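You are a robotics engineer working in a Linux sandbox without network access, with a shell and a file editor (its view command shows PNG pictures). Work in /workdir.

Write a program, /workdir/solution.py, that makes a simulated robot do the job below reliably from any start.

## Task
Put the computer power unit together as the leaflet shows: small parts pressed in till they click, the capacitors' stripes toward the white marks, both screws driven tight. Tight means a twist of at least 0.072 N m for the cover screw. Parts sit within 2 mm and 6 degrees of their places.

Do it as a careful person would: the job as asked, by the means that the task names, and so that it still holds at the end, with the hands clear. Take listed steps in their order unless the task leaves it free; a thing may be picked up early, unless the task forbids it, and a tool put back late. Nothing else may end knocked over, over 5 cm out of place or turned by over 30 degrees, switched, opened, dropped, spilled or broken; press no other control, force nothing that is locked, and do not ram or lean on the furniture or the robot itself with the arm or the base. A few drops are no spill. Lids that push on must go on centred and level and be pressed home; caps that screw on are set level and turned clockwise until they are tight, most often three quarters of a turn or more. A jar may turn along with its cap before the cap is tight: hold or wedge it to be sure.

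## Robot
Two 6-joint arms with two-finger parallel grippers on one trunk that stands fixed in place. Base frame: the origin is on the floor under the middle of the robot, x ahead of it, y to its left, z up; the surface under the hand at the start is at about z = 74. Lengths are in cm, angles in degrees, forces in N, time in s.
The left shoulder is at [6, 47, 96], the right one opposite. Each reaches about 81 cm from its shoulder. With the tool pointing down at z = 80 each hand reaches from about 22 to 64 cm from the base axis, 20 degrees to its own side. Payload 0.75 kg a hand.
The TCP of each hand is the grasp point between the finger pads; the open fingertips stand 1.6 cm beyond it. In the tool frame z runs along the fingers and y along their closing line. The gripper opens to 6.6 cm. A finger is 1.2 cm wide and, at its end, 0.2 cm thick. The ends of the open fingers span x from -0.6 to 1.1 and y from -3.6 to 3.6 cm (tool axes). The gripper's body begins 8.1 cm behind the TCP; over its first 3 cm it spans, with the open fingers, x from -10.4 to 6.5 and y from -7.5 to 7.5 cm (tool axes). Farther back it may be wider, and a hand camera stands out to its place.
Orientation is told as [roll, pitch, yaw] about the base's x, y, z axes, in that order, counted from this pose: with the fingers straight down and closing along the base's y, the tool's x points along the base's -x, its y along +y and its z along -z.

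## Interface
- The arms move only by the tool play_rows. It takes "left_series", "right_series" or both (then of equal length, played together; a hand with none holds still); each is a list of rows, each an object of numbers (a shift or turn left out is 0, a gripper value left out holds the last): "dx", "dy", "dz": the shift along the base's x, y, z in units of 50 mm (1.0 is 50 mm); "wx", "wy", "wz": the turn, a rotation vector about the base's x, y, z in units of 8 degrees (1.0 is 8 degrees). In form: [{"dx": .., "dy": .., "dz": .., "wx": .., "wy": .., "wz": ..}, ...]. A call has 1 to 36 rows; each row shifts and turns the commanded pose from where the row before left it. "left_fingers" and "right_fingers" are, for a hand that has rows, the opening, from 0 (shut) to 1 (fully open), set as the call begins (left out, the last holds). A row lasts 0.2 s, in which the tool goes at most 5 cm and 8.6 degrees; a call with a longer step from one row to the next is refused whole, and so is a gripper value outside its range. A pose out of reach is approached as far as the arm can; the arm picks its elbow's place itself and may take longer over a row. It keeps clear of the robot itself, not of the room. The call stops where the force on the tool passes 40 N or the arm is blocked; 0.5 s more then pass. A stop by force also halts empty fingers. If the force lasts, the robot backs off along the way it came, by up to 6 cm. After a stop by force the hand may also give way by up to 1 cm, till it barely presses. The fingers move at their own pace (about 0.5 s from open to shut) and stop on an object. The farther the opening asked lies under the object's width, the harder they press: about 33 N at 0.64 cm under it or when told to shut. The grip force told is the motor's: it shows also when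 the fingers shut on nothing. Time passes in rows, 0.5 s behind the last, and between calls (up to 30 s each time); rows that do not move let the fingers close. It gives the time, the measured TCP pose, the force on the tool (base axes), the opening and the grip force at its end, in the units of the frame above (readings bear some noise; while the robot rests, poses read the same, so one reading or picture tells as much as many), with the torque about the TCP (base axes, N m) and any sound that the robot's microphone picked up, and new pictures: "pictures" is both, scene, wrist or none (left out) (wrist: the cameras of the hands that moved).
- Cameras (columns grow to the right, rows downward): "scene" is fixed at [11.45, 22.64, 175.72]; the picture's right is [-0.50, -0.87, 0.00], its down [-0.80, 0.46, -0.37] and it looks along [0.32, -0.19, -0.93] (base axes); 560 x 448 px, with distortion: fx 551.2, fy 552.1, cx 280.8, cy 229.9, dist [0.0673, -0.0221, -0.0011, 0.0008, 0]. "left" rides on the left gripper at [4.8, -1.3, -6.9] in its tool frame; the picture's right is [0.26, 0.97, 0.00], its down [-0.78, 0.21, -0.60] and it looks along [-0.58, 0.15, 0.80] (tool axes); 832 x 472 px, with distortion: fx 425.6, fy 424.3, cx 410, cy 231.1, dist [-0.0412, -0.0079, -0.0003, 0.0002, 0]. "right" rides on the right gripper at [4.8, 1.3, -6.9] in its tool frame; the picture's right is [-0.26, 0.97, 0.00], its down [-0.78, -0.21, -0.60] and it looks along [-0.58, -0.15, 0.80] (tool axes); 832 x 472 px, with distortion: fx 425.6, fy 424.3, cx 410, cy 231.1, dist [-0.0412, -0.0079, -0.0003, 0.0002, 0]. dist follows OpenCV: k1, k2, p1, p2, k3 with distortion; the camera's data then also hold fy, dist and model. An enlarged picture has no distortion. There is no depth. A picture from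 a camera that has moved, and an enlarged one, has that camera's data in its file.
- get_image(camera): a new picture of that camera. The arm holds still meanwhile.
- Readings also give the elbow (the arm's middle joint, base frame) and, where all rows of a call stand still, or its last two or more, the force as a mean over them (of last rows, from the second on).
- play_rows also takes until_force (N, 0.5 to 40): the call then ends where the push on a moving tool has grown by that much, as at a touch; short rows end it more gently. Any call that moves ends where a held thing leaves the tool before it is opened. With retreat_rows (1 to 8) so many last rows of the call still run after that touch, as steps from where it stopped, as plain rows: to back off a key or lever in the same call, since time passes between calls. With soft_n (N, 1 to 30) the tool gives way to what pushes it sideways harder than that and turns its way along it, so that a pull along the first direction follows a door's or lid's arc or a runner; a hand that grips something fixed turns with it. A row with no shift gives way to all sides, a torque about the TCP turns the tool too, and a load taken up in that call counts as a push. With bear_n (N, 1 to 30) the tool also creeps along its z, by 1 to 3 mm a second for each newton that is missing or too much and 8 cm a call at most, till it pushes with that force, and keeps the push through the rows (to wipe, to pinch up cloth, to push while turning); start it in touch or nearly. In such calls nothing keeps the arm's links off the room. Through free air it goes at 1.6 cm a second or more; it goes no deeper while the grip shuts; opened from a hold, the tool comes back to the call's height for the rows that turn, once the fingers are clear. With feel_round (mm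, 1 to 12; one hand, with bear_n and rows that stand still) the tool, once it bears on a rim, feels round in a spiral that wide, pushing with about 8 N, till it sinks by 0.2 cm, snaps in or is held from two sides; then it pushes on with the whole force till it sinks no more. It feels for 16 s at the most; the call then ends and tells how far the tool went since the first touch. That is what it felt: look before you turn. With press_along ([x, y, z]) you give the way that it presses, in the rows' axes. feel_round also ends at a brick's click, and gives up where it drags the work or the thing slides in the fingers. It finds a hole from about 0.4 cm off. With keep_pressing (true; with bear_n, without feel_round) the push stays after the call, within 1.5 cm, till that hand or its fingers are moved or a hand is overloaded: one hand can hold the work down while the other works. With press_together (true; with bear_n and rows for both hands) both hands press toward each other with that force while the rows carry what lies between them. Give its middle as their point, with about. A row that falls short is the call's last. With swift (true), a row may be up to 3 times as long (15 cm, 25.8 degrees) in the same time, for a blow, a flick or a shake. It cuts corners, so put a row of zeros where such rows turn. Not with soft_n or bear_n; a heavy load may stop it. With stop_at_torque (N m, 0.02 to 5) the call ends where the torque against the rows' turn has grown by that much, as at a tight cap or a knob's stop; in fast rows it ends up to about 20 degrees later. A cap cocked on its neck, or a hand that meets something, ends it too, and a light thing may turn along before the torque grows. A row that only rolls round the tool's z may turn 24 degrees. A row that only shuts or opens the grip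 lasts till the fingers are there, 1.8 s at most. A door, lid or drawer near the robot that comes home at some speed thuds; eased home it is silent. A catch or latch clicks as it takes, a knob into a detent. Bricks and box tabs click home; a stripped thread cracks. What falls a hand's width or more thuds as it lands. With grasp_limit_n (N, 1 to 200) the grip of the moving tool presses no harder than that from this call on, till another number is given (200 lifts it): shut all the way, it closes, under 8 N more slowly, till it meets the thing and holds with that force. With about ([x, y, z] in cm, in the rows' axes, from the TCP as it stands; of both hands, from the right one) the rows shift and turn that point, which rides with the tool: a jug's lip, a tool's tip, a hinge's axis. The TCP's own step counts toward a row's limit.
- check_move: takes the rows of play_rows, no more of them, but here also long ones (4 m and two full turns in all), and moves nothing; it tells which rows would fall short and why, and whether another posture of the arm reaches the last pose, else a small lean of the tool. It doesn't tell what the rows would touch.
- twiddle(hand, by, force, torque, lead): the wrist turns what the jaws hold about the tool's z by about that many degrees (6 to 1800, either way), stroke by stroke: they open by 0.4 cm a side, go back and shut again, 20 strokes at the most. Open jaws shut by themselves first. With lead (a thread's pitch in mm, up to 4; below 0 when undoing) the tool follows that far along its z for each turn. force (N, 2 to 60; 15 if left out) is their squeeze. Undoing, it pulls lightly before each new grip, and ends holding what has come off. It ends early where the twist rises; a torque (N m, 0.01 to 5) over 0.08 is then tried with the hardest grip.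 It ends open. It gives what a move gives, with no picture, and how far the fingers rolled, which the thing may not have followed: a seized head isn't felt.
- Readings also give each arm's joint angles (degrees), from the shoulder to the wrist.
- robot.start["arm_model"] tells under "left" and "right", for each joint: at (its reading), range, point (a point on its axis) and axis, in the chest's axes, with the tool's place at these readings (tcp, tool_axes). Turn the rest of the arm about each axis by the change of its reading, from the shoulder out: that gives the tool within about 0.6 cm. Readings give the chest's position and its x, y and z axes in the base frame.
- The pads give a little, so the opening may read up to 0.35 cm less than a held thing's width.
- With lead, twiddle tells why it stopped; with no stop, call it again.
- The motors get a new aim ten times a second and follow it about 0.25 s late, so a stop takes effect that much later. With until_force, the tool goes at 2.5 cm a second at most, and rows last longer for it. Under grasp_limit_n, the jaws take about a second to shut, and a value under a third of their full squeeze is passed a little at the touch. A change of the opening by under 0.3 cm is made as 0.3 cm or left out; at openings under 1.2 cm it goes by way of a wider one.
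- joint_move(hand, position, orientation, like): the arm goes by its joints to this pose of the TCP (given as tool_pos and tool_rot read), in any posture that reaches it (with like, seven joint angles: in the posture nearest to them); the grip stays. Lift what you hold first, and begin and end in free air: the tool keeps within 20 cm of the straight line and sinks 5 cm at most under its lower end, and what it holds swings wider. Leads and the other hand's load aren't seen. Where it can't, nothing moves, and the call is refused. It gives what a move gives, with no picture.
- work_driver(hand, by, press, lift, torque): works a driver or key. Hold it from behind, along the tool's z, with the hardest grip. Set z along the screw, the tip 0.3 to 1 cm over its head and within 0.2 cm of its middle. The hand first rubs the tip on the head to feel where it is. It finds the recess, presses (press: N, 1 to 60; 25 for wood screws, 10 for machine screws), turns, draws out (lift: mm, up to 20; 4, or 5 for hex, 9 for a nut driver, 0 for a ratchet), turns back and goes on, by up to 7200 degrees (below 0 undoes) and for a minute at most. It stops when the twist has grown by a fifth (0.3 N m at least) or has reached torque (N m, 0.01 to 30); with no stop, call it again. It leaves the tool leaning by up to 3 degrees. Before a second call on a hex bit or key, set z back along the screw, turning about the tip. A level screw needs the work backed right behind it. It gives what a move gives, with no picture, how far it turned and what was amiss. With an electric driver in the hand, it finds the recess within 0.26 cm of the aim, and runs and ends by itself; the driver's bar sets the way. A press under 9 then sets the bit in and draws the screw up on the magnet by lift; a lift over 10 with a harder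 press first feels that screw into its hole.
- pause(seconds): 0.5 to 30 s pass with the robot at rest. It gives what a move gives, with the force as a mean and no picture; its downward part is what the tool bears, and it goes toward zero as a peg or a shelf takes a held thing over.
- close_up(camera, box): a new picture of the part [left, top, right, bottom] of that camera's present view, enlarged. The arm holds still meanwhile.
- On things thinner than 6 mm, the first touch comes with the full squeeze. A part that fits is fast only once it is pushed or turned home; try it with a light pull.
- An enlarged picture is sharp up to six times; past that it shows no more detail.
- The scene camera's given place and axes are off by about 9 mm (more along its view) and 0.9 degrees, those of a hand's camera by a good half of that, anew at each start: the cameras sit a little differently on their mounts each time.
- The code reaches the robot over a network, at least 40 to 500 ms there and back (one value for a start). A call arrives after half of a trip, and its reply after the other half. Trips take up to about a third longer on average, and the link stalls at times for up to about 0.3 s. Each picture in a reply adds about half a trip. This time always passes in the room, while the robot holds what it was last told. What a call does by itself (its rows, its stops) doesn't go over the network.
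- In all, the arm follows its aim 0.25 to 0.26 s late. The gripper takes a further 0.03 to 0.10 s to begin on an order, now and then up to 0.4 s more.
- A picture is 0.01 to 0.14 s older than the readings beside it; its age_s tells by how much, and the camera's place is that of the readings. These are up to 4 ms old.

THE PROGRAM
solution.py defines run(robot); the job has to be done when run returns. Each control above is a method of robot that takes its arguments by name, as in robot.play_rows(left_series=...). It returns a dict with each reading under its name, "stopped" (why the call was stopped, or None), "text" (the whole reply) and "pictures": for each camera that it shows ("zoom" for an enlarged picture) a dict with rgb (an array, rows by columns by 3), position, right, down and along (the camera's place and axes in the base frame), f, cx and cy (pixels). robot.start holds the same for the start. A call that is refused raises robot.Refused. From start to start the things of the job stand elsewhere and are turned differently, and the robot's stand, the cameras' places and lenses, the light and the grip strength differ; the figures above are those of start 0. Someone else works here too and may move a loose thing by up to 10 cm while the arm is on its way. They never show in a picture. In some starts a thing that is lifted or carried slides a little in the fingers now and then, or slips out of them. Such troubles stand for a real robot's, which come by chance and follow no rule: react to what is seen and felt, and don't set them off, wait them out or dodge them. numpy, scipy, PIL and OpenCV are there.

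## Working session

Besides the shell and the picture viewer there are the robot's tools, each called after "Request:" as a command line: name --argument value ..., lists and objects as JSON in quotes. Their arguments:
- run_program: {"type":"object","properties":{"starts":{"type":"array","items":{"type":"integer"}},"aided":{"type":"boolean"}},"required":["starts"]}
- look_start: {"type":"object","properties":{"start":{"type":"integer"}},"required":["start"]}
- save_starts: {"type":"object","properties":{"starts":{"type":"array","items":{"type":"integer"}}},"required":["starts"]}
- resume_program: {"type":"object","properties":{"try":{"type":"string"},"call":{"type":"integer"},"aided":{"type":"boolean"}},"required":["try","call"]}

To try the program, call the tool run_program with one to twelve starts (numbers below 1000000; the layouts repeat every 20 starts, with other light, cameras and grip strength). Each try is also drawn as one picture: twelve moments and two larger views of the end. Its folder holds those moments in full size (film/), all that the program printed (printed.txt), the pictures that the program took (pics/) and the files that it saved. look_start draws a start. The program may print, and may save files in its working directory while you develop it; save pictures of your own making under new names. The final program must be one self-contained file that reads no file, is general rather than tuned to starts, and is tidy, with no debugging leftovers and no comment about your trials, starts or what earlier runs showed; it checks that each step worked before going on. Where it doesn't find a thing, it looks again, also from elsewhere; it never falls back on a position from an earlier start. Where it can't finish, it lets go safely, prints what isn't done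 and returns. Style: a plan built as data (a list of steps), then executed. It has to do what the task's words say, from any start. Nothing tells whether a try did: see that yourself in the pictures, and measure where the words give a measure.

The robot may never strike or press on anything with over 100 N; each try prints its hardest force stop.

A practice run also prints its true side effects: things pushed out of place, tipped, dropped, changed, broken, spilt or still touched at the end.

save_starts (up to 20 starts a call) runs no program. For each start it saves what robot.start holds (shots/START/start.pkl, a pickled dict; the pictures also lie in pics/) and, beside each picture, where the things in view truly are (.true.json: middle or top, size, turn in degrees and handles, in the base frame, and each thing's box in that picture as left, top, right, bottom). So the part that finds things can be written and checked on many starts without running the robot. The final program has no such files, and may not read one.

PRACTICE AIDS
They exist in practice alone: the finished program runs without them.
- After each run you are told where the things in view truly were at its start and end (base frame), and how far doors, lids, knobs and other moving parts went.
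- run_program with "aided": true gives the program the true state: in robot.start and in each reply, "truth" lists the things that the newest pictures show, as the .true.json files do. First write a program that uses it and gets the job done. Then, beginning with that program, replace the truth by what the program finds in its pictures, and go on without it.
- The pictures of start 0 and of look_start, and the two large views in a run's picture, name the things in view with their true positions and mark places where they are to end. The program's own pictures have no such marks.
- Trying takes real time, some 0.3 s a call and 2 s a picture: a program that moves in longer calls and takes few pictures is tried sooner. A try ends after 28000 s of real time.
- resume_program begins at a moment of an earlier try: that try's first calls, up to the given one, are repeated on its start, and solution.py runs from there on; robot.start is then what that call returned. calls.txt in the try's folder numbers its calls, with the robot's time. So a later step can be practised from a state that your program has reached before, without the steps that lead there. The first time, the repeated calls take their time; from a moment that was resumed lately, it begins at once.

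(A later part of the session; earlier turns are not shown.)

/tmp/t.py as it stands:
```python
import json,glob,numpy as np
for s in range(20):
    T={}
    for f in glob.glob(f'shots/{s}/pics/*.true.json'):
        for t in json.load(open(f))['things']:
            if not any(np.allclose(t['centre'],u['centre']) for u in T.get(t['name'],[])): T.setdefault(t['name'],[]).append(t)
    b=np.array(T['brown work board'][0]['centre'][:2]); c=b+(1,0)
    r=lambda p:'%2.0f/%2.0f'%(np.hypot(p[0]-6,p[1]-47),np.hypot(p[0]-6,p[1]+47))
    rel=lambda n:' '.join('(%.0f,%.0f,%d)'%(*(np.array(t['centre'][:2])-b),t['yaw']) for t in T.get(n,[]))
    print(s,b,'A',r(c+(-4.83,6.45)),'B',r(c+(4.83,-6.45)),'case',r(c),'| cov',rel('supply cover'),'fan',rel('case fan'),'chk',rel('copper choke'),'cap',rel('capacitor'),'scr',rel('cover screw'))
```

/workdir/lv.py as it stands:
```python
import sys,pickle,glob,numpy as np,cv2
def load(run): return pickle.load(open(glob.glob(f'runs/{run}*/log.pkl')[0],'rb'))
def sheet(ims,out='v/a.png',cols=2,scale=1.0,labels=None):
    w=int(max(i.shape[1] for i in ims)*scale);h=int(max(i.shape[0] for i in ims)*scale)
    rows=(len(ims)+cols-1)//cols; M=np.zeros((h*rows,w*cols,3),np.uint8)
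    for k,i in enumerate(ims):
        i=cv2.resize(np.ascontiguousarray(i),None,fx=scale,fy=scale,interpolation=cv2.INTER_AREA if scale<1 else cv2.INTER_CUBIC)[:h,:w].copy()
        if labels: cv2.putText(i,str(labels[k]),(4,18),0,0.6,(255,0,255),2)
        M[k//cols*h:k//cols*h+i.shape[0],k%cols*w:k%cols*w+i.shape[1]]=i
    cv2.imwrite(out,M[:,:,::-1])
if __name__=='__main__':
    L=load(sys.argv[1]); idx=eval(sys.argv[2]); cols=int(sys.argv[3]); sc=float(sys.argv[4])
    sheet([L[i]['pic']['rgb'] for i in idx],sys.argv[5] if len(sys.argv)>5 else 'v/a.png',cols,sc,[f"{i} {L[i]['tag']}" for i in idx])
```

```bash
cd /workdir && cat src/h_search.py; cat dev/plansim.py dev/hooks.py dev/mk.py dev/t.py build.py
```

```text
# ---------------------------------------------------------------- finding loose parts


def lying(kind, rotation):
    """The pose in which a part rests on the bench, turned like this, with its middle over the origin."""
    points, middle = MESHES[kind].points @ rotation.T, rotation @ MESHES[kind].middle
    return pose((-middle[0], -middle[1], -points[:, 2].min()), rotation)


UPRIGHT = np.eye(3)
END_FOR_END = pose((0, 0, 4.0), turn(180 * X))
LETTERING = (-13.0, 0.8, 8.5)
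# The paint that gives each loose part away, and the ways in which it can rest.
LOOSE = {
    'cover': ('slate', [lying('cover', UPRIGHT)]),
    'fan': ('black', [lying('fan', UPRIGHT)]),
    'capacitor': ('blue', [lying('capacitor', turn(-90 * Y)), lying('capacitor', UPRIGHT)]),
    'choke': ('copper', [lying('choke', turn(94 * X)), lying('choke', UPRIGHT)]),
    'screw': ('zinc', [lying('screw', turn(80 * X))]),
}
TONE_WIDTHS = {'brown': (0.4, 0.1, 0.04), 'copper': (0.45, 0.35, 0.16), 'blue': (0.45, 0.25, 0.09),
               'orange': (0.6, 0.3, 0.12), 'black': (0.5, 0.11, 0.04), 'slate': (0.55, 0.11, 0.04)}
Sighting = namedtuple('Sighting', 'match area support edges belief')


def is_big(kind):
    return MESHES[kind].radius > 4


def has_paint(indices, *paints):
    return np.isin(indices, [list(PAINTS).index(paint) for paint in paints])


def widened(mask, size):
    return cv2.dilate(mask.astype(np.uint8), np.ones((size, size), np.uint8)) > 0


class Evidence:
    """How much better than the bare bench or table each paint explains the pixels of a view."""

    def __init__(self, drawing, poses):
        self.view, self.poses, self.maps = drawing.view, poses, {}
        ground = self.view.on_level(poses, np.indices(drawing.paint.shape)[::-1].transpose(1, 2, 0), 0.0)
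        beyond = np.maximum(np.abs(ground[..., 0]) - 15, np.abs(ground[..., 1]) - 38)
        bench, table = has_paint(drawing.paint, 'brown', 'line'), has_paint(drawing.paint, 'table') & (beyond < 18)
        self.bare = ~widened(~(bench | table), 5) & ~widened(drawing.hidden, 15)
        cast = self.usual(self.view.tones, bench, tones(PAINTS['brown'][:3])) - tones(PAINTS['brown'][:3])
        self.tones = self.view.tones - cast
        grey = self.usual(self.tones, table & (beyond < 5) & (ground[..., 0] > -15), tones((175, 175, 170)))
        self.ground = np.where(bench, self.likelihood('brown'), self.likeness(grey, (0.25, 0.1, 0.04)))
        printed = (np.abs(ground[..., 0] - LETTERING[0]) < LETTERING[1]) & (np.abs(ground[..., 1]) < LETTERING[2])
        self.weights = np.float32(self.bare * np.where(printed, 0.4, 1.0))

    def usual(self, image, region, default):
        values = image[region & self.bare][::7]
        return np.median(values, 0) if len(values) > 70 else default

    def likeness(self, tone, widths):
        misses = (self.tones - tone) / np.float32(widths)
        return np.log(np.exp(-0.5 * np.einsum('ijk,ijk->ij', misses, misses)) + 0.03)

    def likelihood(self, paint):
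        return self.likeness(tones(PAINTS[paint][:3]), TONE_WIDTHS.get(paint, (0.7, 0.13, 0.05)))

    def of(self, paint):
        """From -1, where a pixel is surely bare, to 1, where it surely has this paint."""
        if paint not in self.maps:
            self.maps[paint] = np.float32(np.clip((self.likelihood(paint) - self.ground) / 2.5, -1, 1) * self.weights)
        return self.maps[paint]

    def hot_spots(self, kind, rest, count):
        """Places on the bench where much of a part's main paint shows."""
        mesh = MESHES[kind]
        height = carry(rest, mesh.middle)[2] * (1.2 if is_big(kind) else 1.0)
        ground = corners(np.arange(-17, 17, 0.2), np.arange(-40, 42, 0.2), [height]).reshape(170, -1, 3)
        pixels = self.view.project(self.poses, ground)
        seen = np.maximum(look_up(self.of(LOOSE[kind][0]), pixels), -0.2) * self.view.holds(pixels)
        heat = cv2.GaussianBlur(seen, (0, 0), 1.7 * mesh.radius)
        spots = []
        for _ in range(count):
            _, peak, _, (column, row) = cv2.minMaxLoc(heat)
            if peak > 0.1:
                spots.append(ground[row, column] * (1, 1, 0))
            cv2.circle(heat, (column, row), int(6 * mesh.radius), -1, -1)
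        return spots

    def cover(self, kind, places):
        """For each of a stack of poses: how much of a part's outline has its paints, in square cm."""
        mesh = MESHES[kind]
        points, face, area = surface_points(mesh, 260)
        local = inverse(self.view.camera(self.poses)) @ places
        turned = np.swapaxes(local[:, :3, :3], 1, 2)
        points = points @ turned + local[:, None, :3, 3]
        facing = -np.einsum('ijk,ijk->ij', mesh.normals[face] @ turned, points) / np.linalg.norm(points, axis=2)
        pixels = self.view.pixels(points)
        total = np.zeros(len(places))
        for paint in np.unique(mesh.paint[face]):
            mine = mesh.paint[face] == paint
            seen = look_up(self.of(list(PAINTS)[paint]), pixels[:, mine]) * self.view.holds(pixels[:, mine])
            total += area * (seen * np.maximum(facing[:, mine], 0)).sum(1)
        return total

    def best_place(self, kind, rest, spot, yaws):
        """The pose near a spot in which a part best fills what shows there."""
        reach, yaws = 0.6 * MESHES[kind].radius, np.asarray(yaws, float)
        for sweep in (12.0, 4.0, 0.0):
            shifts = spot + corners(*[np.linspace(-reach, reach, 7)] * 2, [0])
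            places = np.repeat([pose(rotation=turn(yaw * Z)) @ rest for yaw in yaws], len(shifts), 0)
            places[:, :3, 3] += np.tile(shifts, (len(yaws), 1))
            scores = self.cover(kind, places)
            best = int(np.argmax(scores))
            spot, reach = shifts[best % len(shifts)], reach / 3
            yaws = yaws[best // len(shifts)] + np.linspace(-sweep, sweep, 7)
        return places[best]


def agreement(fit, evidence, name):
    """How well the pixels that a part covers bear out its paints (-1 to 1), and their area in square cm."""
    drawing = next(drawing for drawing in fit.drawings if drawing.view is evidence.view)
    mine = (drawing.owner == [body.frame for body in drawing.bodies].index(name)) & evidence.bare
    total = sum(evidence.of(list(PAINTS)[paint])[mine & (drawing.paint == paint)].sum() for paint in np.unique(drawing.paint[mine]))
    return total / max(evidence.weights[mine].sum(), 1), float(np.square(drawing.depth[mine] / drawing.view.f).sum())


def resting_doubt(kind):
    return (1, 1, 0.04, 0.3, 0.3, 8) if is_big(kind) else (0.3, 0.3, 0.06, 4, 4, 10)


def evidence_in(scene, view, without=()):
    poses = scene.poses()
    return Evidence(Drawing(view, scene.bodies(without), poses), poses)


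def sightings(scene, evidence, name, rest, spot):
    """The ways in which a part may rest near a spot, each fitted to the picture, the best first."""
    kind, found = kind_of(name), []
    others = [body._replace(blind=body.frame != 'world') for body in scene.bodies([name])]
    for yaws in np.arange(0, 180 if kind == 'cover' else 360, 15).reshape(2, -1):
        place = evidence.best_place(kind, rest, spot, yaws)
        belief = Belief(name, 'world', place, spread_of(*resting_doubt(kind)))
        fit = Fit([evidence.view], others + [Body(MESHES[kind], name)], {**evidence.poses, name: place}, [belief])
        if is_big(kind):
            fit.search(name, spread_of(1, 1, 0.01, 0.1, 0.1, 8), (8, 4), 600).refine(8)
        fit.refine(5, 3)
        match, area = agreement(fit, evidence, name)
        found.append(Sighting(match, area, *fit.support(name), fit.belief(name)))
    return sorted(found, key=merit, reverse=True)


def merit(sighting):
    return sighting.match * sighting.area * sighting.support


def plausible(sighting, kind, strict):
    middle = carry(sighting.belief.mean, MESHES[kind].middle)
    enough = sighting.area > (0.45 if strict else 0.2) * MESHES[kind].radius**2 * (0.5 if is_big(kind) else 1.0)
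    return (enough and abs(middle[0]) < 19 and abs(middle[1]) < 42 and sighting.match > (0.55 if strict else 0.4)
            and sighting.support > (0.66 if strict else 0.5) and sighting.edges > (35 if strict else 6))


def spot_part(scene, arm, view, name):
    """Look for a missing part in a view, and confirm it enlarged; tells whether it was found."""
    kind, evidence = kind_of(name), evidence_in(scene, view)
    rests = LOOSE[kind][1]
    hunches = [sightings(scene, evidence, name, rest, spot)[0] for rest in rests
               for spot in evidence.hot_spots(kind, rest, 2 if is_big(kind) else 4)]
    tried = []
    for hunch in sorted(hunches, key=merit, reverse=True):
        spot = carry(hunch.belief.mean, MESHES[kind].middle) * (1, 1, 0)
        if not plausible(hunch, kind, False) or any(norm(spot - other) < 1.5 for other in tried):
            continue
        tried.append(spot)
        close = evidence_in(scene, scene.view(arm, scene.outline_of(name, 2.0, hunch.belief.mean)))
        best = max((sightings(scene, close, name, rest, spot)[0] for rest in rests), key=merit)
        if plausible(best, kind, True):
            scene.beliefs[name] = best.belief._replace(spread=best.belief.spread + spread_of(0.15, 0.15, 0.02, 0.5, 0.5, 1))
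            return True
    return False


def facing_shown(scene, view, name):
    """The pose of a fan or capacitor, turned round where its marks say so; None if no marked face is in sight."""
    place = scene.pose_of(name)
    eye = carry(inverse(place), view.camera(scene.poses())[:3, 3]) - MESHES[kind_of(name)].middle
    circle = np.array([turn(angle * Z) @ -X for angle in range(0, 360, 4)])

    def shades(points):
        pixels = view.project(scene.poses(), carry(place, points))
        return look_up(view.tones, pixels) if view.holds(pixels, 3).all() else None

    if kind_of(name) == 'fan':
        hub = shades(0.8 * circle @ turn(90 * X) + (0, math.copysign(1.3, eye[1]), 4.05))
        if hub is None or abs(unit(eye)[1]) < 0.35:
            return None
        return place if (np.median(hub[:, 1]) > 0.6) == (eye[1] > 0) else place @ pose(rotation=turn(180 * Z))
    if eye[2] < 0:
        place, eye = place @ END_FOR_END, eye * (1, -1, -1)
    rim, disc = shades(0.92 * circle + 4 * Z), shades(0.45 * circle + 4 * Z)
    if rim is None or unit(eye - 2 * Z)[2] < 0.35:
        return None
    pale = sum(np.roll(rim[:, 0] + 0.5 * rim[:, 1], k) for k in range(-5, 6)) / 11
    if pale.max() - np.median(pale) + np.median(disc[:, 1]) - np.median(rim[:, 1]) < 0.65:
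        return place @ END_FOR_END
    return place @ pose(rotation=turn(4 * np.argmax(pale) * Z))
exec(open('/workdir/dev/off.py').read())
import json
def scene_for(s):
    st=pickle.load(open(f'shots/{s}/start.pkl','rb')); S=Scene(Fake({'start':st})); S.surveyed=True; T={}
    for c in ('scene','left','right'):
        for t in json.load(open(f'shots/{s}/pics/000_{c}.true.json'))['things']:
            if not any(u['centre']==t['centre'] for u in T.get(t['name'],[])): T.setdefault(t['name'],[]).append(t)
    W=np.array([*T['brown work board'][0]['centre'][:2],75.2])
    for a in S.arms.values(): a.stand=pose(-W)
    S.put('driver','world',pose((-9,-31,0),turn(3*turn(65*Z)@Y)),[.1]*6)
    for n,k in KIND.items():
        for j,t in enumerate(T.get(n,[])):
            yaw=t['yaw']+90 if k in('fan','cover') else t['yaw']+np.random.choice([90,-90])
            S.put(k if k in('fan','cover','choke') else f'{k} {j+1}','world',pose((*(np.array(t['centre'])-W)[:2],0),turn(yaw*Z))@LOOSE[k][1][0],[.1]*6)
    return S,W
def show(T): 
    z=T[:3,2]; return 'lean %.0f cam %.0f'%(math.degrees(math.acos(-z[2])),heading(T[:3,0]))
if __name__=='__main__':
  np.random.seed(0)
  for s in eval(sys.argv[1]):
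    S,W=scene_for(s); print('==',s,W[:2]); out=''
    for name,parent,seat,syms,lift,rel in [('board','case',BOARD_SEAT,[0],8.9,0),('fuse','board',(*FUSE_CLIPS,1.1),[0,180],3,0),('choke','board',(*CHOKE_SOCKET,.1),[0,180],3,0),('card','board',(*CARD_SLOT,.1),[0],3,0),
       ('capacitor 1','board',(*RINGS[0],0),None,3,0),('capacitor 2','board',(*RINGS[1],0),None,3,0),('fan','case',(*FAN_SLOT,.2),[0],7,1.4),('cover','case',(0,0,.7),[0,180],8.5,0),
       ('screw 1','case',(*SCREW_HOLE,8.2),range(0,360,15),2,0),('screw 2','case',(-SCREW_HOLE[0],-SCREW_HOLE[1],8.2),range(0,360,15),2,0)]:
        if name not in S.beliefs: out+=f' | {name} ?'; continue
        out+=f' | {name[:3]+name[-1]}'
        for it in range(4):
            here=S.pose_of(name); sy=syms or ([0] if is_upright(here) else range(0,360,15))
            goals=np.array([S.pose_of(parent)@pose(np.add(seat,(0,0,rel)),turn(a*Z)) for a in sy]); t=time.time()
            try: m,c=plan_move(S,name,goals,lift,[],is_upright if syms is None else lambda p:True)
            except Trouble as e: out+=' FAIL'; break
            l=lambda P: math.degrees(math.acos(min(1,-(P@m.grasp.tool)[2,2])))
            out+=' %s%.0f>%.0f'%(m.arm.side[0].upper(),l(here),l(m.target))+('(%.1f)'%c if it==0 else '')+(' %.0fs'%(time.time()-t) if time.time()-t>6 else '')
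            if m.final: break
            S.put(name,'world',m.target@(pose(rotation=turn(np.random.rand()*360*Z)) if syms is None and is_upright(m.target) else np.eye(4)),[.1]*6)
        S.put(name,parent,S.pose_of(parent)@pose(seat),[.1]*6)
    print(out,flush=True)
def instrument(robot):
    old=Scene.adopt
    def adopt(S,arm,fit):
        robot.note('look',side=arm.side,poses=fit.poses,before=S.poses(),mount=arm.mount,gape=arm.gape(),pics=[v.index for v in fit.views],support={n:fit.support(n) for n in fit.poses},parents={n:b.parent for n,b in S.beliefs.items()})
        old(S,arm,fit)
    Scene.adopt=adopt
    init=View.__init__
    def vinit(v,picture,*a,**k): init(v,picture,*a,**k); v.index=picture.get('index')
    View.__init__=vinit
def snapshot(S,tag):
    st=dict(beliefs={n:tuple(b) for n,b in S.beliefs.items()},extra={k:v for k,v in vars(S).items() if k not in('robot','arms','beliefs')},
            arms={s:{k:v for k,v in vars(a).items() if k not in('robot','kinematics','reply')} for s,a in S.arms.items()},
            wide={s:{k:(v[:0] if k=='rgb' and 0 else v) for k,v in S.robot.start['pictures'][s].items() if k!='rgb'} for s in S.arms})
    S.robot.note('snap',name=tag,state=st); print('SNAP',tag,'call',len(S.robot.log)+S.robot.base,flush=True)
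def restore(robot,st):
    robot.start=dict(robot.start); robot.start['pictures']={s:dict(p,rgb=np.zeros((472,832,3),np.uint8)) for s,p in st['wide'].items()}
    S=Scene(robot); S.beliefs={n:Belief(*b) for n,b in st['beliefs'].items()}; vars(S).update(st['extra'])
    for s,a in S.arms.items():
        vars(a).update(st['arms'][s])
        if 'told_mount' not in st['arms'][s]: a.told_mount=TOLD0[s]
        a.crept(a.read,robot.start)
    return S
Recorder.base=0
TOLD0={s:np.array(m) for s,m in {'left': [[0.25665787185464833, -0.7741103248157537, -0.578688121382054, 4.804037574830012], [0.9665022860761922, 0.20572887299101522, 0.1534567099456418, -1.2480795429292542], [0.00026043144404004664, -0.5986892648373568, 0.8009813333305389, -6.905846829617829], [0.0, 0.0, 0.0, 1.0]], 'right': [[-0.25620152866852064, -0.7746355652753939, -0.5781872687273419, 4.755389290191996], [0.9666227621871533, -0.2059967606978659, -0.1523344025611542, 1.2461388001309643], [-0.0011010583957298762, -0.5979172815636428, 0.801557054786465, -6.911006496128863], [0.0, 0.0, 0.0, 1.0]]}.items()}
"""mk.py RUN SNAPNAME xN.py : build a solution.py that resumes from a snapshot (STATE is embedded)."""
import sys,pickle,glob,base64,zlib,subprocess
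run,name,x=sys.argv[1:4]
R=pickle.load(open(sorted(glob.glob(f'/workdir/runs/{run}*'))[0]+'/rec.pkl','rb'))
n=[n for n in R['notes'] if n['tag']=='snap' and n['name']==name][-1]
base=R.get('base',0)+n['call']
open('/workdir/dev/state.py','w').write('import base64,zlib\nSTATE=pickle.loads(zlib.decompress(base64.b64decode(%r)))\nRecorder.base=%d\n'%(base64.b64encode(zlib.compress(pickle.dumps(n['state']))),base))
subprocess.run(['python3','build.py','dev/rec.py','dev/hooks.py','dev/state.py',x],cwd='/workdir'); print('resume at call',base)
exec(open('/workdir/dev/off.py').read())
exec(open('/workdir/dev/rec.py').read()); exec(open('/workdir/dev/hooks.py').read())
def scene_at(run,name):
    R=loadrec(run); n=[n for n in R['notes'] if n['tag']=='snap' and n['name']==name][-1]
    rep=[r for c,k,r in R['log'][:n['call']] if 'left_tool_pos' in r][-1]
    return restore(Fake({'start':rep}),n['state'])
import sys,glob
# build.py [extra files]: src/*.py (or those named after --only) + extras -> solution.py
args=sys.argv[1:]
parts=sorted(glob.glob('src/*.py'))
if args and args[0].startswith('--upto='):
    u=args.pop(0)[7:]; parts=[p for p in parts if p[4]<=u]
open('solution.py','w').write('\n\n'.join(open(p).read().rstrip('\n')+'\n' for p in parts+args))
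```

```bash
cd /workdir && for f in x5 x9 x11 x12 x14 x15 x18 x19; do echo "#### $f"; cat dev/$f.py; done; cat dev/rec.py dev/off.py dev/env.py
```

```text
#### x5
def run(robot):
    robot=Recorder(robot); instrument(robot)
    try:
        S=Scene(robot); get_bearings(S); print('missing',missing(S))
        for n in S.beliefs: print(n,carry(S.pose_of(n),MESHES[kind_of(n)].middle),'%.0f'%heading(S.pose_of(n)[:3,0]),end='; ')
        snapshot(S,'surveyed')
        seat=S.pose_of('case')@pose(BOARD_SEAT)
        m,c=plan_move(S,'board',seat[None],8.9,[]); a=m.arm; pinch=carry(inverse(m.grasp.tool),m.grasp.point)
        pick(S,a,'board',m.grasp); see_held(S,a,'board',pinch,np.zeros((0,3)),True)
        snapshot(S,'picked')
        goal=lambda dy,dz: shifted(S.pose_of('case')@pose(BOARD_SEAT),(0,dy,dz))@inverse(S.beliefs['board'].mean)
        pt=lambda: S.beliefs['board'].mean[:3,3]
        travel(S,a,goal(-0.5,8.6))
        for dy,dz,lk in ((-0.5,8.0,1),(-0.5,6.2,1),(0.1,4.8,0),(0.1,2.5,1),(0,1.3,1),(0,0.8,0),(0,0.5,0),(0,0.2,0),(0,0,0),(0,-0.2,1)):
            glide(a,goal(dy,dz)); e0=tip_error(a,goal(dy,dz),pt())
            if lk and dz>0: see_held(S,a,'board',pinch,S.outline_of('case'),False)
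            e=trim(a,goal(dy,dz),pt(),0.05) if dz>1 else e0
            print(dz,'e0',e0[:3],'e',e,'F',a.force,a.clicks)
        see_held(S,a,'board',pinch,S.outline_of('case'),False); print('rel',gap(S.pose_of('case')@pose(BOARD_SEAT),S.pose_of('board')))
        q0=a.joints+a.lead; J=(lever(a.tool()[:3,:3]@pinch)@a.jacobian())[:3]
        for F in (4,8,12,16,20,0):
            ok=a.play([q0+np.degrees(J).T@(0,0,-F)/100/STIFFNESS]*3); print(F,ok,tip_error(a,goal(0,0),pt()),a.force,a.clicks)
            if not ok: break
        print(a.reply['text'][-400:])
        see_held(S,a,'board',pinch,S.outline_of('case'),False); print('rel',gap(S.pose_of('case')@pose(BOARD_SEAT),S.pose_of('board')))
        a.set_opening(4.0); S.put('board','case',S.pose_of('board'),(.1,.1,.1,1,1,1)); glide(a,shifted(a.tool(),5*Z)); S.look(a,S.outline_of('board'))
        print('rel',gap(S.pose_of('case')@pose(BOARD_SEAT),S.pose_of('board'))); snapshot(S,'board')
    except Exception: traceback.print_exc()
    robot.save()
#### x9
def run(robot):
    robot=Recorder(robot); instrument(robot)
    try:
        S=restore(robot,STATE)
        spin=lambda p,n:[p@pose(rotation=turn(k*360/n*Z)) for k in range(n)]
        for name,seats,rim in (('fuse',spin(pose((*FUSE_CLIPS,1.1)),2),0.6),('card',spin(pose((*CARD_SLOT,0.1)),2),0.65)):
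            G=S.pose_of('board')@np.array(seats)
            m,c=plan_move(S,name,G,2.0,[]); a=m.arm; pinch=carry(inverse(m.grasp.tool),m.grasp.point)
            seat=inverse(S.pose_of('board'))@m.target; print(name,a.side,c,m.final,'lean',np.degrees(np.arccos(-(m.target@m.grasp.tool)[2,2])))
            pick(S,a,name,m.grasp); see_held(S,a,name,pinch,np.zeros((0,3)),True)
            snapshot(S,'picked '+name)
            goal=lambda dz: shifted(S.pose_of('board')@seat,dz*Z)@inverse(S.beliefs[name].mean)
            pt=lambda: S.beliefs[name].mean[:3,3]
            around=lambda: S.outline_of(name,1.5,S.pose_of('board')@seat)
            travel(S,a,goal(rim+2.0)); see_held(S,a,name,pinch,around(),True)
            glide(a,goal(rim+0.6)); trim(a,goal(rim+0.4),pt(),0.15); see_held(S,a,name,pinch,around(),False); trim(a,goal(rim+0.4),pt(),0.05,0.3)
            ok=inch(a,tip_error(a,goal(0),pt()),pt(),True,6,touching=True); print('down',ok,tip_error(a,goal(0),pt()),a.force,a.clicks)
            q0=a.joints+a.lead; b=bearing(a,pinch,1.0); c0=a.clicks
            for F in (4,8,12,16,20,25,30):
                ok=a.play([q0+b*F]*3); print(F,ok,tip_error(a,goal(0),pt()),a.force,a.clicks,[l for l in a.reply['text'].split('\n') if not l.startswith(('left','right','time','chest'))])
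                if not ok or a.clicks>c0: break
            a.play([q0]*3); print(0,tip_error(a,goal(0),pt()),a.force)
            see_held(S,a,name,pinch,around(),False); print('rel',gap(S.pose_of('board')@seat,S.pose_of(name)))
            a.set_opening(m.grasp.width+0.7); S.put(name,'board',S.pose_of(name),(.1,.1,.1,2,2,2)); glide(a,shifted(a.tool(),4*Z)); S.look(a,S.outline_of(name,1.5))
            print('rel',gap(S.pose_of('board')@seat,S.pose_of(name))); snapshot(S,name)
    except Exception: traceback.print_exc()
    robot.save()
#### x11
Fitting=namedtuple('Fitting','parent seats rim')
def run(robot):
    robot=Recorder(robot); instrument(robot)
    try:
        S=restore(robot,STATE)
        for n in ('capacitor 1','capacitor 2'):
            P=S.pose_of(n); S.put(n,'world',P@pose(rotation=turn(heading(P[2,:3])*Z)),(.2,.2,.1,3,3,5))
        spin=lambda p,n:[p@pose(rotation=turn(k*360/n*Z)) for k in range(n)]
        for name,F in (('choke',Fitting('board',spin(pose((*CHOKE_SOCKET,0.1)),2),0.55)),('capacitor 1',Fitting('board',[pose((*RINGS[1],0.05))],0.45)),('capacitor 2',Fitting('board',[pose((*RINGS[0],0.05))],0.45))):
            if name!='choke': examine(S,name)
            for k in range(4):
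                G=S.pose_of('board')@np.array(F.seats); t=time.time()
                m,c=plan_move(S,name,G,2.0,[],is_upright); a=m.arm
                print(name,a.side,'%.1f'%c,m.final,'lean %.0f %.0f'%tuple(np.degrees(np.arccos(-(p@m.grasp.tool)[2,2])) for p in (S.pose_of(name),m.target)),m.target[:3,3],'%.1fs'%(time.time()-t))
                seat=inverse(S.pose_of('board'))@m.target
                pick(S,a,name,m.grasp)
                if m.final: insert(S,a,name,m.grasp,seat,F); break
                f=set_down(S,a,name,m.grasp,m.target)
                if name!='choke': read_marks(S,a,name,f)
            snapshot(S,name)
    except Exception: traceback.print_exc()
    robot.save()
#### x12
Fitting=namedtuple('Fitting','parent seats gates drop force')
def run(robot):
    robot=Recorder(robot); instrument(robot)
    try:
        S=restore(robot,STATE)
        spin=lambda p,n:[p@pose(rotation=turn(k*360/n*Z)) for k in range(n)]
        for name,F in (('fan',Fitting('case',[pose((*FAN_SLOT,0.2))],np.array([(0,0.45,8.7),(0,0.05,5.3)]),1.4,30)),('cover',Fitting('case',spin(pose((0,0,0.7)),2),np.array([(0,0,8.3),(0,0,1.2)]),0,25))):
            if name=='fan': examine(S,name)
            for k in range(4):
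                G=np.array([shifted(S.pose_of('case')@p,F.drop*Z) for p in F.seats]); t=time.time()
                m,c=plan_move(S,name,G,F.gates[0][2]+1.5-F.drop,[],is_upright); a=m.arm
                print(name,a.side,'%.1f'%c,m.final,'lean %.0f %.0f'%tuple(np.degrees(np.arccos(-(p@m.grasp.tool)[2,2])) for p in (S.pose_of(name),m.target)),m.target[:3,3],'%.1fs'%(time.time()-t))
                seat=inverse(S.pose_of('case'))@shifted(m.target,-F.drop*Z)
                pick(S,a,name,m.grasp)
                if m.final: insert(S,a,name,m.grasp,seat,F); break
                f=set_down(S,a,name,m.grasp,m.target)
            if name=='fan': print(push_home(S,name,(0,0,8.02),35),'rel',gap(S.pose_of('case')@seat,S.pose_of(name)))
            snapshot(S,name)
    except Exception: traceback.print_exc()
    robot.save()
#### x14
Fitting=namedtuple('Fitting','parent seats gates drop force')
def extra(a): return [l for l in a.reply['text'].split('\n') if not l.startswith(('left','right','time','chest'))]
def run(robot):
    robot=Recorder(robot); instrument(robot)
    try:
        S=restore(robot,STATE); name='screw 1'
        seats=np.array([pose((*SCREW_HOLE,7.76),turn(k*Z)) for k in range(0,360,15)])
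        for k in range(4):
            G=S.pose_of('cover')@seats
            if G[0,1,3]<0: seats[:,:2,3]*=-1; G=S.pose_of('cover')@seats
            G[:,2,3]-=0.3
            t=time.time(); m,c=plan_move(S,name,G,2.0,[]); a=m.arm
            print(name,a.side,'%.1f'%c,m.final,'lean %.0f %.0f'%tuple(np.degrees(np.arccos(-(p@m.grasp.tool)[2,2])) for p in (S.pose_of(name),m.target)),m.target[:3,3],pinch_of(m.grasp),'%.1fs'%(time.time()-t))
            pick(S,a,name,m.grasp)
            if m.final: break
            set_down(S,a,name,m.grasp,m.target)
        seat=inverse(S.pose_of('cover'))@shifted(m.target,0.3*Z); grasp=m.grasp
        goal=lambda dz: shifted(S.pose_of('cover')@seat,dz*Z)@inverse(S.beliefs[name].mean)
        def look(wide):
            see_held(S,a,name,grasp,[S.outline_of(name,1.5,S.pose_of('cover')@seat)],wide); return S.beliefs[name].mean[:3,3]
        travel(S,a,goal(2.0)); foot=look(True)
        glide(a,goal(0.6)); trim(a,goal(0.4),foot,0.15); foot=look(False); trim(a,goal(0.3),foot,0.04,0.15); foot=look(False)
        S.x=dict(seat=seat,grasp=tuple(grasp),side=a.side); snapshot(S,'over')
        trim(a,goal(0.25),foot,0.04,0.15)
        for dz in (0,-0.2,-0.4,-0.6):
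            inch(a,tip_error(a,goal(dz),foot),foot,True,3,touching=True); print(dz,tip_error(a,goal(0),foot),a.force,extra(a))
        foot=look(False); print('rel',gap(S.pose_of('cover')@seat,S.pose_of(name)))
        snapshot(S,'in')
        let_go(S,a,name,grasp,'cover'); S.loosen(name); S.look(a,S.outline_of(name,1.0)); print('rel',gap(S.pose_of('cover')@seat,S.pose_of(name)))
        snapshot(S,'free')
    except Exception: traceback.print_exc(); snapshot(S,'error')
    robot.save()
#### x15
def extra(a): return [l for l in a.reply['text'].split('\n') if not l.startswith(('left','right','time','chest','stops so'))]
def run(robot):
    robot=Recorder(robot); instrument(robot)
    try:
        S=restore(robot,STATE); name='screw 1'; a=S.arms['left']
        def height(): return S.beliefs[name].mean[2,3]+1.18-7.76
        def see(wide=False):
            S.put(name,'cover',S.pose_of(name),(.03,.03,.06,1,1,1))
            f=S.look(a,S.outline_of(name,1.0),wide)
            print('  gap %.2f'%height(),np.array(f.support(name)),S.beliefs[name].mean[:3,3])
        pad=np.array([PAD_MIDDLE,0,FINGER_END])
        def goal(yaw,dz):
            R=tool_rotation(-47+yaw); p=carry(S.pose_of('cover'),(*S.beliefs[name].mean[:2,3],7.76+dz)); return pose(p-R@pad,R)
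        def swing(y0,y1,dz,**k):
            n=int(abs(y1-y0)/7.4)+1
            return a.follow(a.joints_for(np.array([goal(y,dz) for y in np.linspace(y0,y1,n+1)[1:]])),**k)
        glide(a,goal(0,0.5)); swing(0,90,0.5)
        for k in range(17):
            t=a.reply['time']; see(); trim(a,goal(90,0.3),pad,0.1,0.3)
            inch(a,tip_error(a,goal(90,-0.2),pad),pad,True,2,touching=True); e=tip_error(a,goal(90,0),pad)
            a.set_opening(0,4); out='%d open %.2f'%(k,a.opening)+str(e[:3])
            for y in (90,30,-30):
                ok=swing(y,y-60,-0.1,touching=True); out+=' | M %.2f'%(a.reply['left_moment'][2])+str(extra(a) or '')
                if not ok: break
            print(out,tip_error(a,goal(y-60,0),pad),a.force,'%.2f'%a.opening,'%.0f s'%(a.reply['time']-t))
            a.set_opening(2.0,3); swing(y-60,90,0.4)
            if k==9: snapshot(S,'nearly')
        see(); snapshot(S,'turned')
    except Exception: traceback.print_exc(); snapshot(S,'error')
    robot.save()
#### x18
def extra(a): return [l[:90] for l in a.reply['text'].split('\n') if not l.startswith(('left','right','time','chest','stops so'))]
def truth(robot):
    T=robot.log[-1][2].get('truth') or []
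    return [(t['name'][-6:],t['centre'],t['yaw'],t['tilt']) for t in T if 'screw' in t['name'] and t['centre'][2]>80]
def run(robot):
    robot=Recorder(robot); instrument(robot)
    try:
        S=restore(robot,STATE); name='screw 1'; a=S.arms['right']; L=S.arms['left']
        S.put(name,'cover',S.pose_of('cover')@pose((SCREW_HOLE[0]*-1,SCREW_HOLE[1]*-1,7.76-1.18)),(.03,.03,.03,.5,.5,.5))
        head=lambda: carry(S.pose_of(name),(0,0,HEAD_TOP))
        hold=driver_hold(50); c,az=best_sweep(a,S.terrain(a),S.pose_of('driver')[:3,3],hold,0,5.5)
        spin=turn((az-heading(S.pose_of('driver')[:3,0]))*Z); t=pose(rotation=spin)@hold
        grasp=Grasp(t,np.array([0,0,16.3]),t[:3,1],3.3,0)
        pick(S,a,'driver',grasp); print(pinch_of(grasp),truth(robot))
        c,az=best_sweep(a,S.terrain(a),head(),hold,80,3.4); print('sweep',c,az)
        def goal(az,dz):
            inh=S.beliefs['driver'].mean; up=inh[:3,2]; y=unit(Y-up*up[1]); Rr=turn(az*Z)@np.array([np.cross(y,up),y,up])
            return pose(head()+dz*Z-Rr@inh[:3,3],Rr)
        travel(S,a,goal(az,3.0))
        S.x=dict(az=az,grasp=tuple(grasp)); snapshot(S,'hover')
        ch=[]
        for z in range(0,360,30):
            v=viewpoints(S,L,head(),28,turn(z*Z)@X+Z)
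            if v: ch.append((v[0][0],z,v[0][2]))
        way=lambda c: unit((c[2]@L.mount)[:3,3]-head())
        p,q=min(((p,q) for p in ch for q in ch if way(p)@way(q)<0.8 and p[0]>=q[0]),key=lambda pq:pq[0][0]+pq[1][0])
        def look(wide):
            tip=S.pose_of('driver')[:3,3]
            f=S.look(L,np.vstack([S.outline_of(name,1.0),tip+3*Z]),wide,held='driver'); print('  drv',np.array(f.support('driver')),np.array(f.support(name)),np.array(f.support('cover')),'moved',S.pose_of('driver')[:3,3]-tip,'tip-head',S.pose_of('driver')[:3,3]-head(),S.pose_of('driver')[:2,2],truth(robot))
        b=S.beliefs['driver']; S.beliefs['driver']=b._replace(spread=b.spread+grip_doubt(b.mean,pinch_of(grasp),0.7)+spread_of(.2,.2,.2,.5,.5,.1))
        for c in (p,q): carry_to(S,L,c[2]); look(True)
        tip=lambda: S.beliefs['driver'].mean[:3,3]
        def loose(): b=S.beliefs['driver']; S.beliefs['driver']=b._replace(spread=b.spread+spread_of(.05,.05,.05,.2,.2,.1))
        glide(a,goal(az,1.0)); print(trim(a,goal(az,0.6),tip(),0.1,0.2)); loose(); look(False); print(trim(a,goal(az,0.3),tip(),0.05,0.2)); loose(); look(False); print(trim(a,goal(az,0.2),tip(),0.05,0.2))
        snapshot(S,'above')
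        inch(a,tip_error(a,goal(az,-0.3),tip()),tip(),True,4,touching=True); loose(); look(False)
        for F in (5,10):
            a.follow([a.joints]*3,True,np.array([bearing(a,tip(),F)]*3)); loose(); look(False); print(F,a.force,extra(a))
        snapshot(S,'pressed')
        for k in range(8):
            t0=a.tool(); c=S.pose_of('driver')[:3,3]
            path=a.joints_for(np.array([goal(az-10*k-d,c[2]-head()[2]) for d in (2.5,5,7.5,10)]))
            ok=a.follow(path,True,np.array([bearing(a,tip(),10,j) for j in path])); loose(); look(False)
            print(k,ok,gap(goal(az,0),a.tool())[3:],a.force,a.reply['right_moment'],extra(a))
        snapshot(S,'turned')
    except Exception: traceback.print_exc(); snapshot(S,'error')
    robot.save()
#### x19
def extra(a): return [l[:90] for l in a.reply['text'].split('\n') if not l.startswith(('left','right','time','chest','stops so'))]
def truth(robot):
    T=robot.log[-1][2].get('truth') or []
    return [(t['centre'][2],t['yaw']) for t in T if 'r screw' in t['name'] and t['centre'][2]>80]
def run(robot):
    robot=Recorder(robot); instrument(robot)
    try:
        S=restore(robot,STATE); name='screw 1'; a=S.arms['right']; L=S.arms['left']; az=S.x['az']; grasp=Grasp(*S.x['grasp'])
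        L.set_opening(6.6)
        head=lambda: carry(S.pose_of(name),(0,0,HEAD_TOP))
        def goal(az,dz):
            inh=S.beliefs['driver'].mean; up=inh[:3,2]; y=unit(Y-up*up[1]); Rr=turn(az*Z)@np.array([np.cross(y,up),y,up])
            return pose(head()+dz*Z-Rr@inh[:3,3],Rr)
        def look(k=0.3,wide=False):
            b=S.beliefs['driver']; S.beliefs['driver']=b._replace(spread=b.spread+grip_doubt(b.mean,pinch_of(grasp),k)+spread_of(.03,.03,.03,.1,.1,.1))
            a.crept(a.read,robot.pause(seconds=0.5))
            tip=S.pose_of('driver')[:3,3]
            f=S.look(L,np.vstack([S.outline_of(name,1.0),tip+3*Z]),wide,held='driver'); return 'sup %.2f'%f.support('driver')[0],S.pose_of('driver')[:3,3]-tip,S.pose_of('driver')[:3,3]-head(),truth(robot)
        tip=lambda: S.beliefs['driver'].mean[:3,3]
        def swing(z0,z1,dz,F,**k):
            path=a.joints_for(np.array([goal(z,dz) for z in np.linspace(z0,z1,int(abs(z1-z0)/2.5)+1)[1:]]))
            return a.follow(path,F>0,np.array([bearing(a,tip(),F,j) for j in path]),**k)
        print(*look(0.7,True))
        for s in range(3):
            a.follow([a.joints]*3,True); glide(a,shifted(a.tool(),1.0*Z)); z0=az-10; swing(az-80,z0,0.8,0)
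            for tries in range(4):
                print('back',*look(0.15)); print(trim(a,goal(z0,0.3),tip(),0.07,0.25)); print('above',*look(0.03)); print(trim(a,goal(z0,0.2),tip(),0.07,0.25))
                inch(a,tip_error(a,goal(z0,-0.5),tip()),tip(),True,4,touching=True); o=look(0.1); print('down',*o)
                if norm(o[2][:2])<0.15 and o[2][2]<0.05: break
                glide(a,goal(z0,0.8))
            else: break
            a.follow([a.joints]*3,True,np.array([bearing(a,tip(),10)]*3)); print('pressed',*look())
            for k in range(7):
                ok=swing(z0-10*k,z0-10*k-10,-0.35,10); m=a.reply['right_moment']; e=extra(a); print(' ',s,k,ok,'%.0f'%gap(goal(az,0),a.tool())[5],a.force,m,e,*look()[2:])
            snapshot(S,'stroke%d'%s)
    except Exception: traceback.print_exc(); snapshot(S,'error')
    robot.save()
import pickle,time,traceback,copy
np.set_printoptions(precision=2,suppress=True,linewidth=200)
class Recorder:
    def __init__(s,robot):
        s.robot=robot; s.start=robot.start; s.Refused=robot.Refused; s.log=[]; s.notes=[]; s.npic=0; s.t0=time.time(); s.inside=0
    def __getattr__(s,name):
        if name.startswith('__'): raise AttributeError(name)
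        def call(**k):
            t=time.time(); r=getattr(s.robot,name)(**k); s.inside+=time.time()-t
            for p in (r.get('pictures') or {}).values(): p['index']=s.npic; s.npic+=1
            s.log.append((name,k,slim(r))); return r
        return call
    def note(s,tag,**k): s.notes.append(dict(tag=tag,call=len(s.log),**copy.deepcopy(k)))
    def save(s):
        pickle.dump(dict(base=s.base,start=slim(s.start),log=s.log,notes=s.notes),open('rec.pkl','wb'))
        print('calls',len(s.log),'pics',s.npic,'real %.0f s, robot %.0f s'%(time.time()-s.t0,s.inside))
def slim(r):
    r=dict(r); r['pictures']={c:{k:v for k,v in p.items() if k!='rgb'} for c,p in (r.get('pictures') or {}).items()}; return r
exec(open('/workdir/dev/env.py').read())
class Fake:
    def __init__(s,R): s.start=R['start']
def truth_of(R):
    T={}
    for r in [R['start']]+[l[2] for l in R['log']]:
        for t in r.get('truth') or []:
            if not any(u['centre']==t['centre'] for u in T.get(t['name'],[])): T.setdefault(t['name'],[]).append(t)
    return T
def survey_views(R):
    """yields (scene, arm, tag, picture) in order, with readings set"""
    S=Scene(Fake(R)); notes={n['call']:n for n in R['notes']}
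    for i,(name,k,r) in enumerate(R['log']):
        for a in S.arms.values():
            if name=='play_rows' and a.side+'_series' in k: a.read(r)
        if i+1 in notes:
            n=notes[i+1]; a=S.arms[n['side']]
            if n['tag']=='high': a.mount=n['mount']
            yield S,a,n['tag'],picof(R,r['pictures'][a.side])
def register(S,a,pic,R):
    own=View(pic,'base',a.reading@a.mount); p=R['start']['pictures']['scene']; sc=View(p,'base',camera_pose(p))
    v=View(pic,a.side,a.mount,finger_bodies(a.side,a.opening,True)); out=[]
    for stand in (inverse(locate_bench([own])),inverse(locate_bench([own,sc])),S.arms['left'].ends()[0]):
        a.stand=stand
        f=S.fit(a,[v]); f.search(a.side,a.belief().spread,(16,8,4)).refine(12,8,5,4); out.append((f.support()[0],stand,f))
        if out[-1][0]>0.68: break
    _,a.stand,f=max(out,key=lambda o:o[0]); return f
KIND={'supply cover':'cover','case fan':'fan','capacitor':'capacitor','copper choke':'choke','cover screw':'screw'}
import sys,glob,pickle,time
for _f in sorted(glob.glob('/workdir/src/*.py')): exec(compile(open(_f).read(),_f,'exec'))
exec(open('/workdir/dev/ortho.py').read())
sys.path.insert(0,'/workdir')
from lv import load,sheet
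np.set_printoptions(precision=2,suppress=True,linewidth=200)
def campose(p,W): return pose(p['position']-np.array(W),Rotation.from_matrix(np.c_[p['right'],p['down'],p['along']]).as_matrix())
def readpose(r,h): return pose(r[h+'_tool_pos'],Rotation.from_euler('xyz',r[h+'_tool_rot'],degrees=True).as_matrix()@DOWN)
def loadrec(run):
    d=sorted(glob.glob(f'/workdir/runs/{run}*'))[0]; R=pickle.load(open(d+'/rec.pkl','rb')); R['dir']=d
    R['files']=[f for f in sorted(glob.glob(d+'/pics/*.png'),key=lambda f:int(f.split('/')[-1].split('_')[0])) if not f.split('/')[-1].startswith('000')]
    npic=sum(len(r['pictures']) for n,k,r in R['log']); R['files']=R['files'][len(R['files'])-npic:]
    for c,p in R['start']['pictures'].items() if not R.get('base') else ():
        try: p['rgb']=cv2.imread(f'{d}/pics/000_{c}.png')[:,:,::-1]
        except Exception: pass
    return R
def picof(R,p):
    if isinstance(p,int): p=[q for n,k,r in R['log'] for q in r['pictures'].values()][p]
    return dict(p,rgb=np.ascontiguousarray(cv2.imread(R['files'][p['index']])[:,:,::-1]))
def refit(R,note,S=None):
    """Fit of a recorded look, at its recorded poses."""
    side=note['side']; views=[View(picof(R,i),side,note['mount'],finger_bodies(side,note['gape'],True)) for i in note['pics']]
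    bodies=[Body(MESHES['bench'],'world')]+[Body(MESHES[kind_of(n)],n) for n in note['parents']]
    B=[Belief(side,'world',note['poses'][side],spread_of(.1,.1,.1,.5,.5,.5))]+[Belief(n,p,inverse(note['poses'][p])@note['poses'][n],spread_of(.1,.1,.1,2,2,2)) for n,p in note['parents'].items()]
    return Fit(views,bodies,note['poses'],B)
def looks(R): return [n for n in R['notes'] if n['tag']=='look']
def mont(ims,cols,out='/workdir/v/a.png',w=None):
    w=w or 1200//cols; ims=[cv2.resize(i,(w,w*i.shape[0]//i.shape[1]),interpolation=cv2.INTER_AREA) for i in ims]; h=max(i.shape[0] for i in ims)
    ims=[np.pad(i,((0,h-i.shape[0]),(0,0),(0,0))) for i in ims]; ims+=[ims[0]*0]*(-len(ims)%cols)
    cv2.imwrite(out,np.vstack([np.hstack(ims[i:i+cols]) for i in range(0,len(ims),cols)])[:,:,::-1])
def shown(R,note,k=-1,dots=True):
    f=refit(R,note).draw()
    for d in f.drawings: d.match(f.poses,4*d.view.zoom); d.pull(f.poses,f.names,0.8)
    return overlay(f.drawings[k],f.poses) if dots else f.views[k].rgb
```

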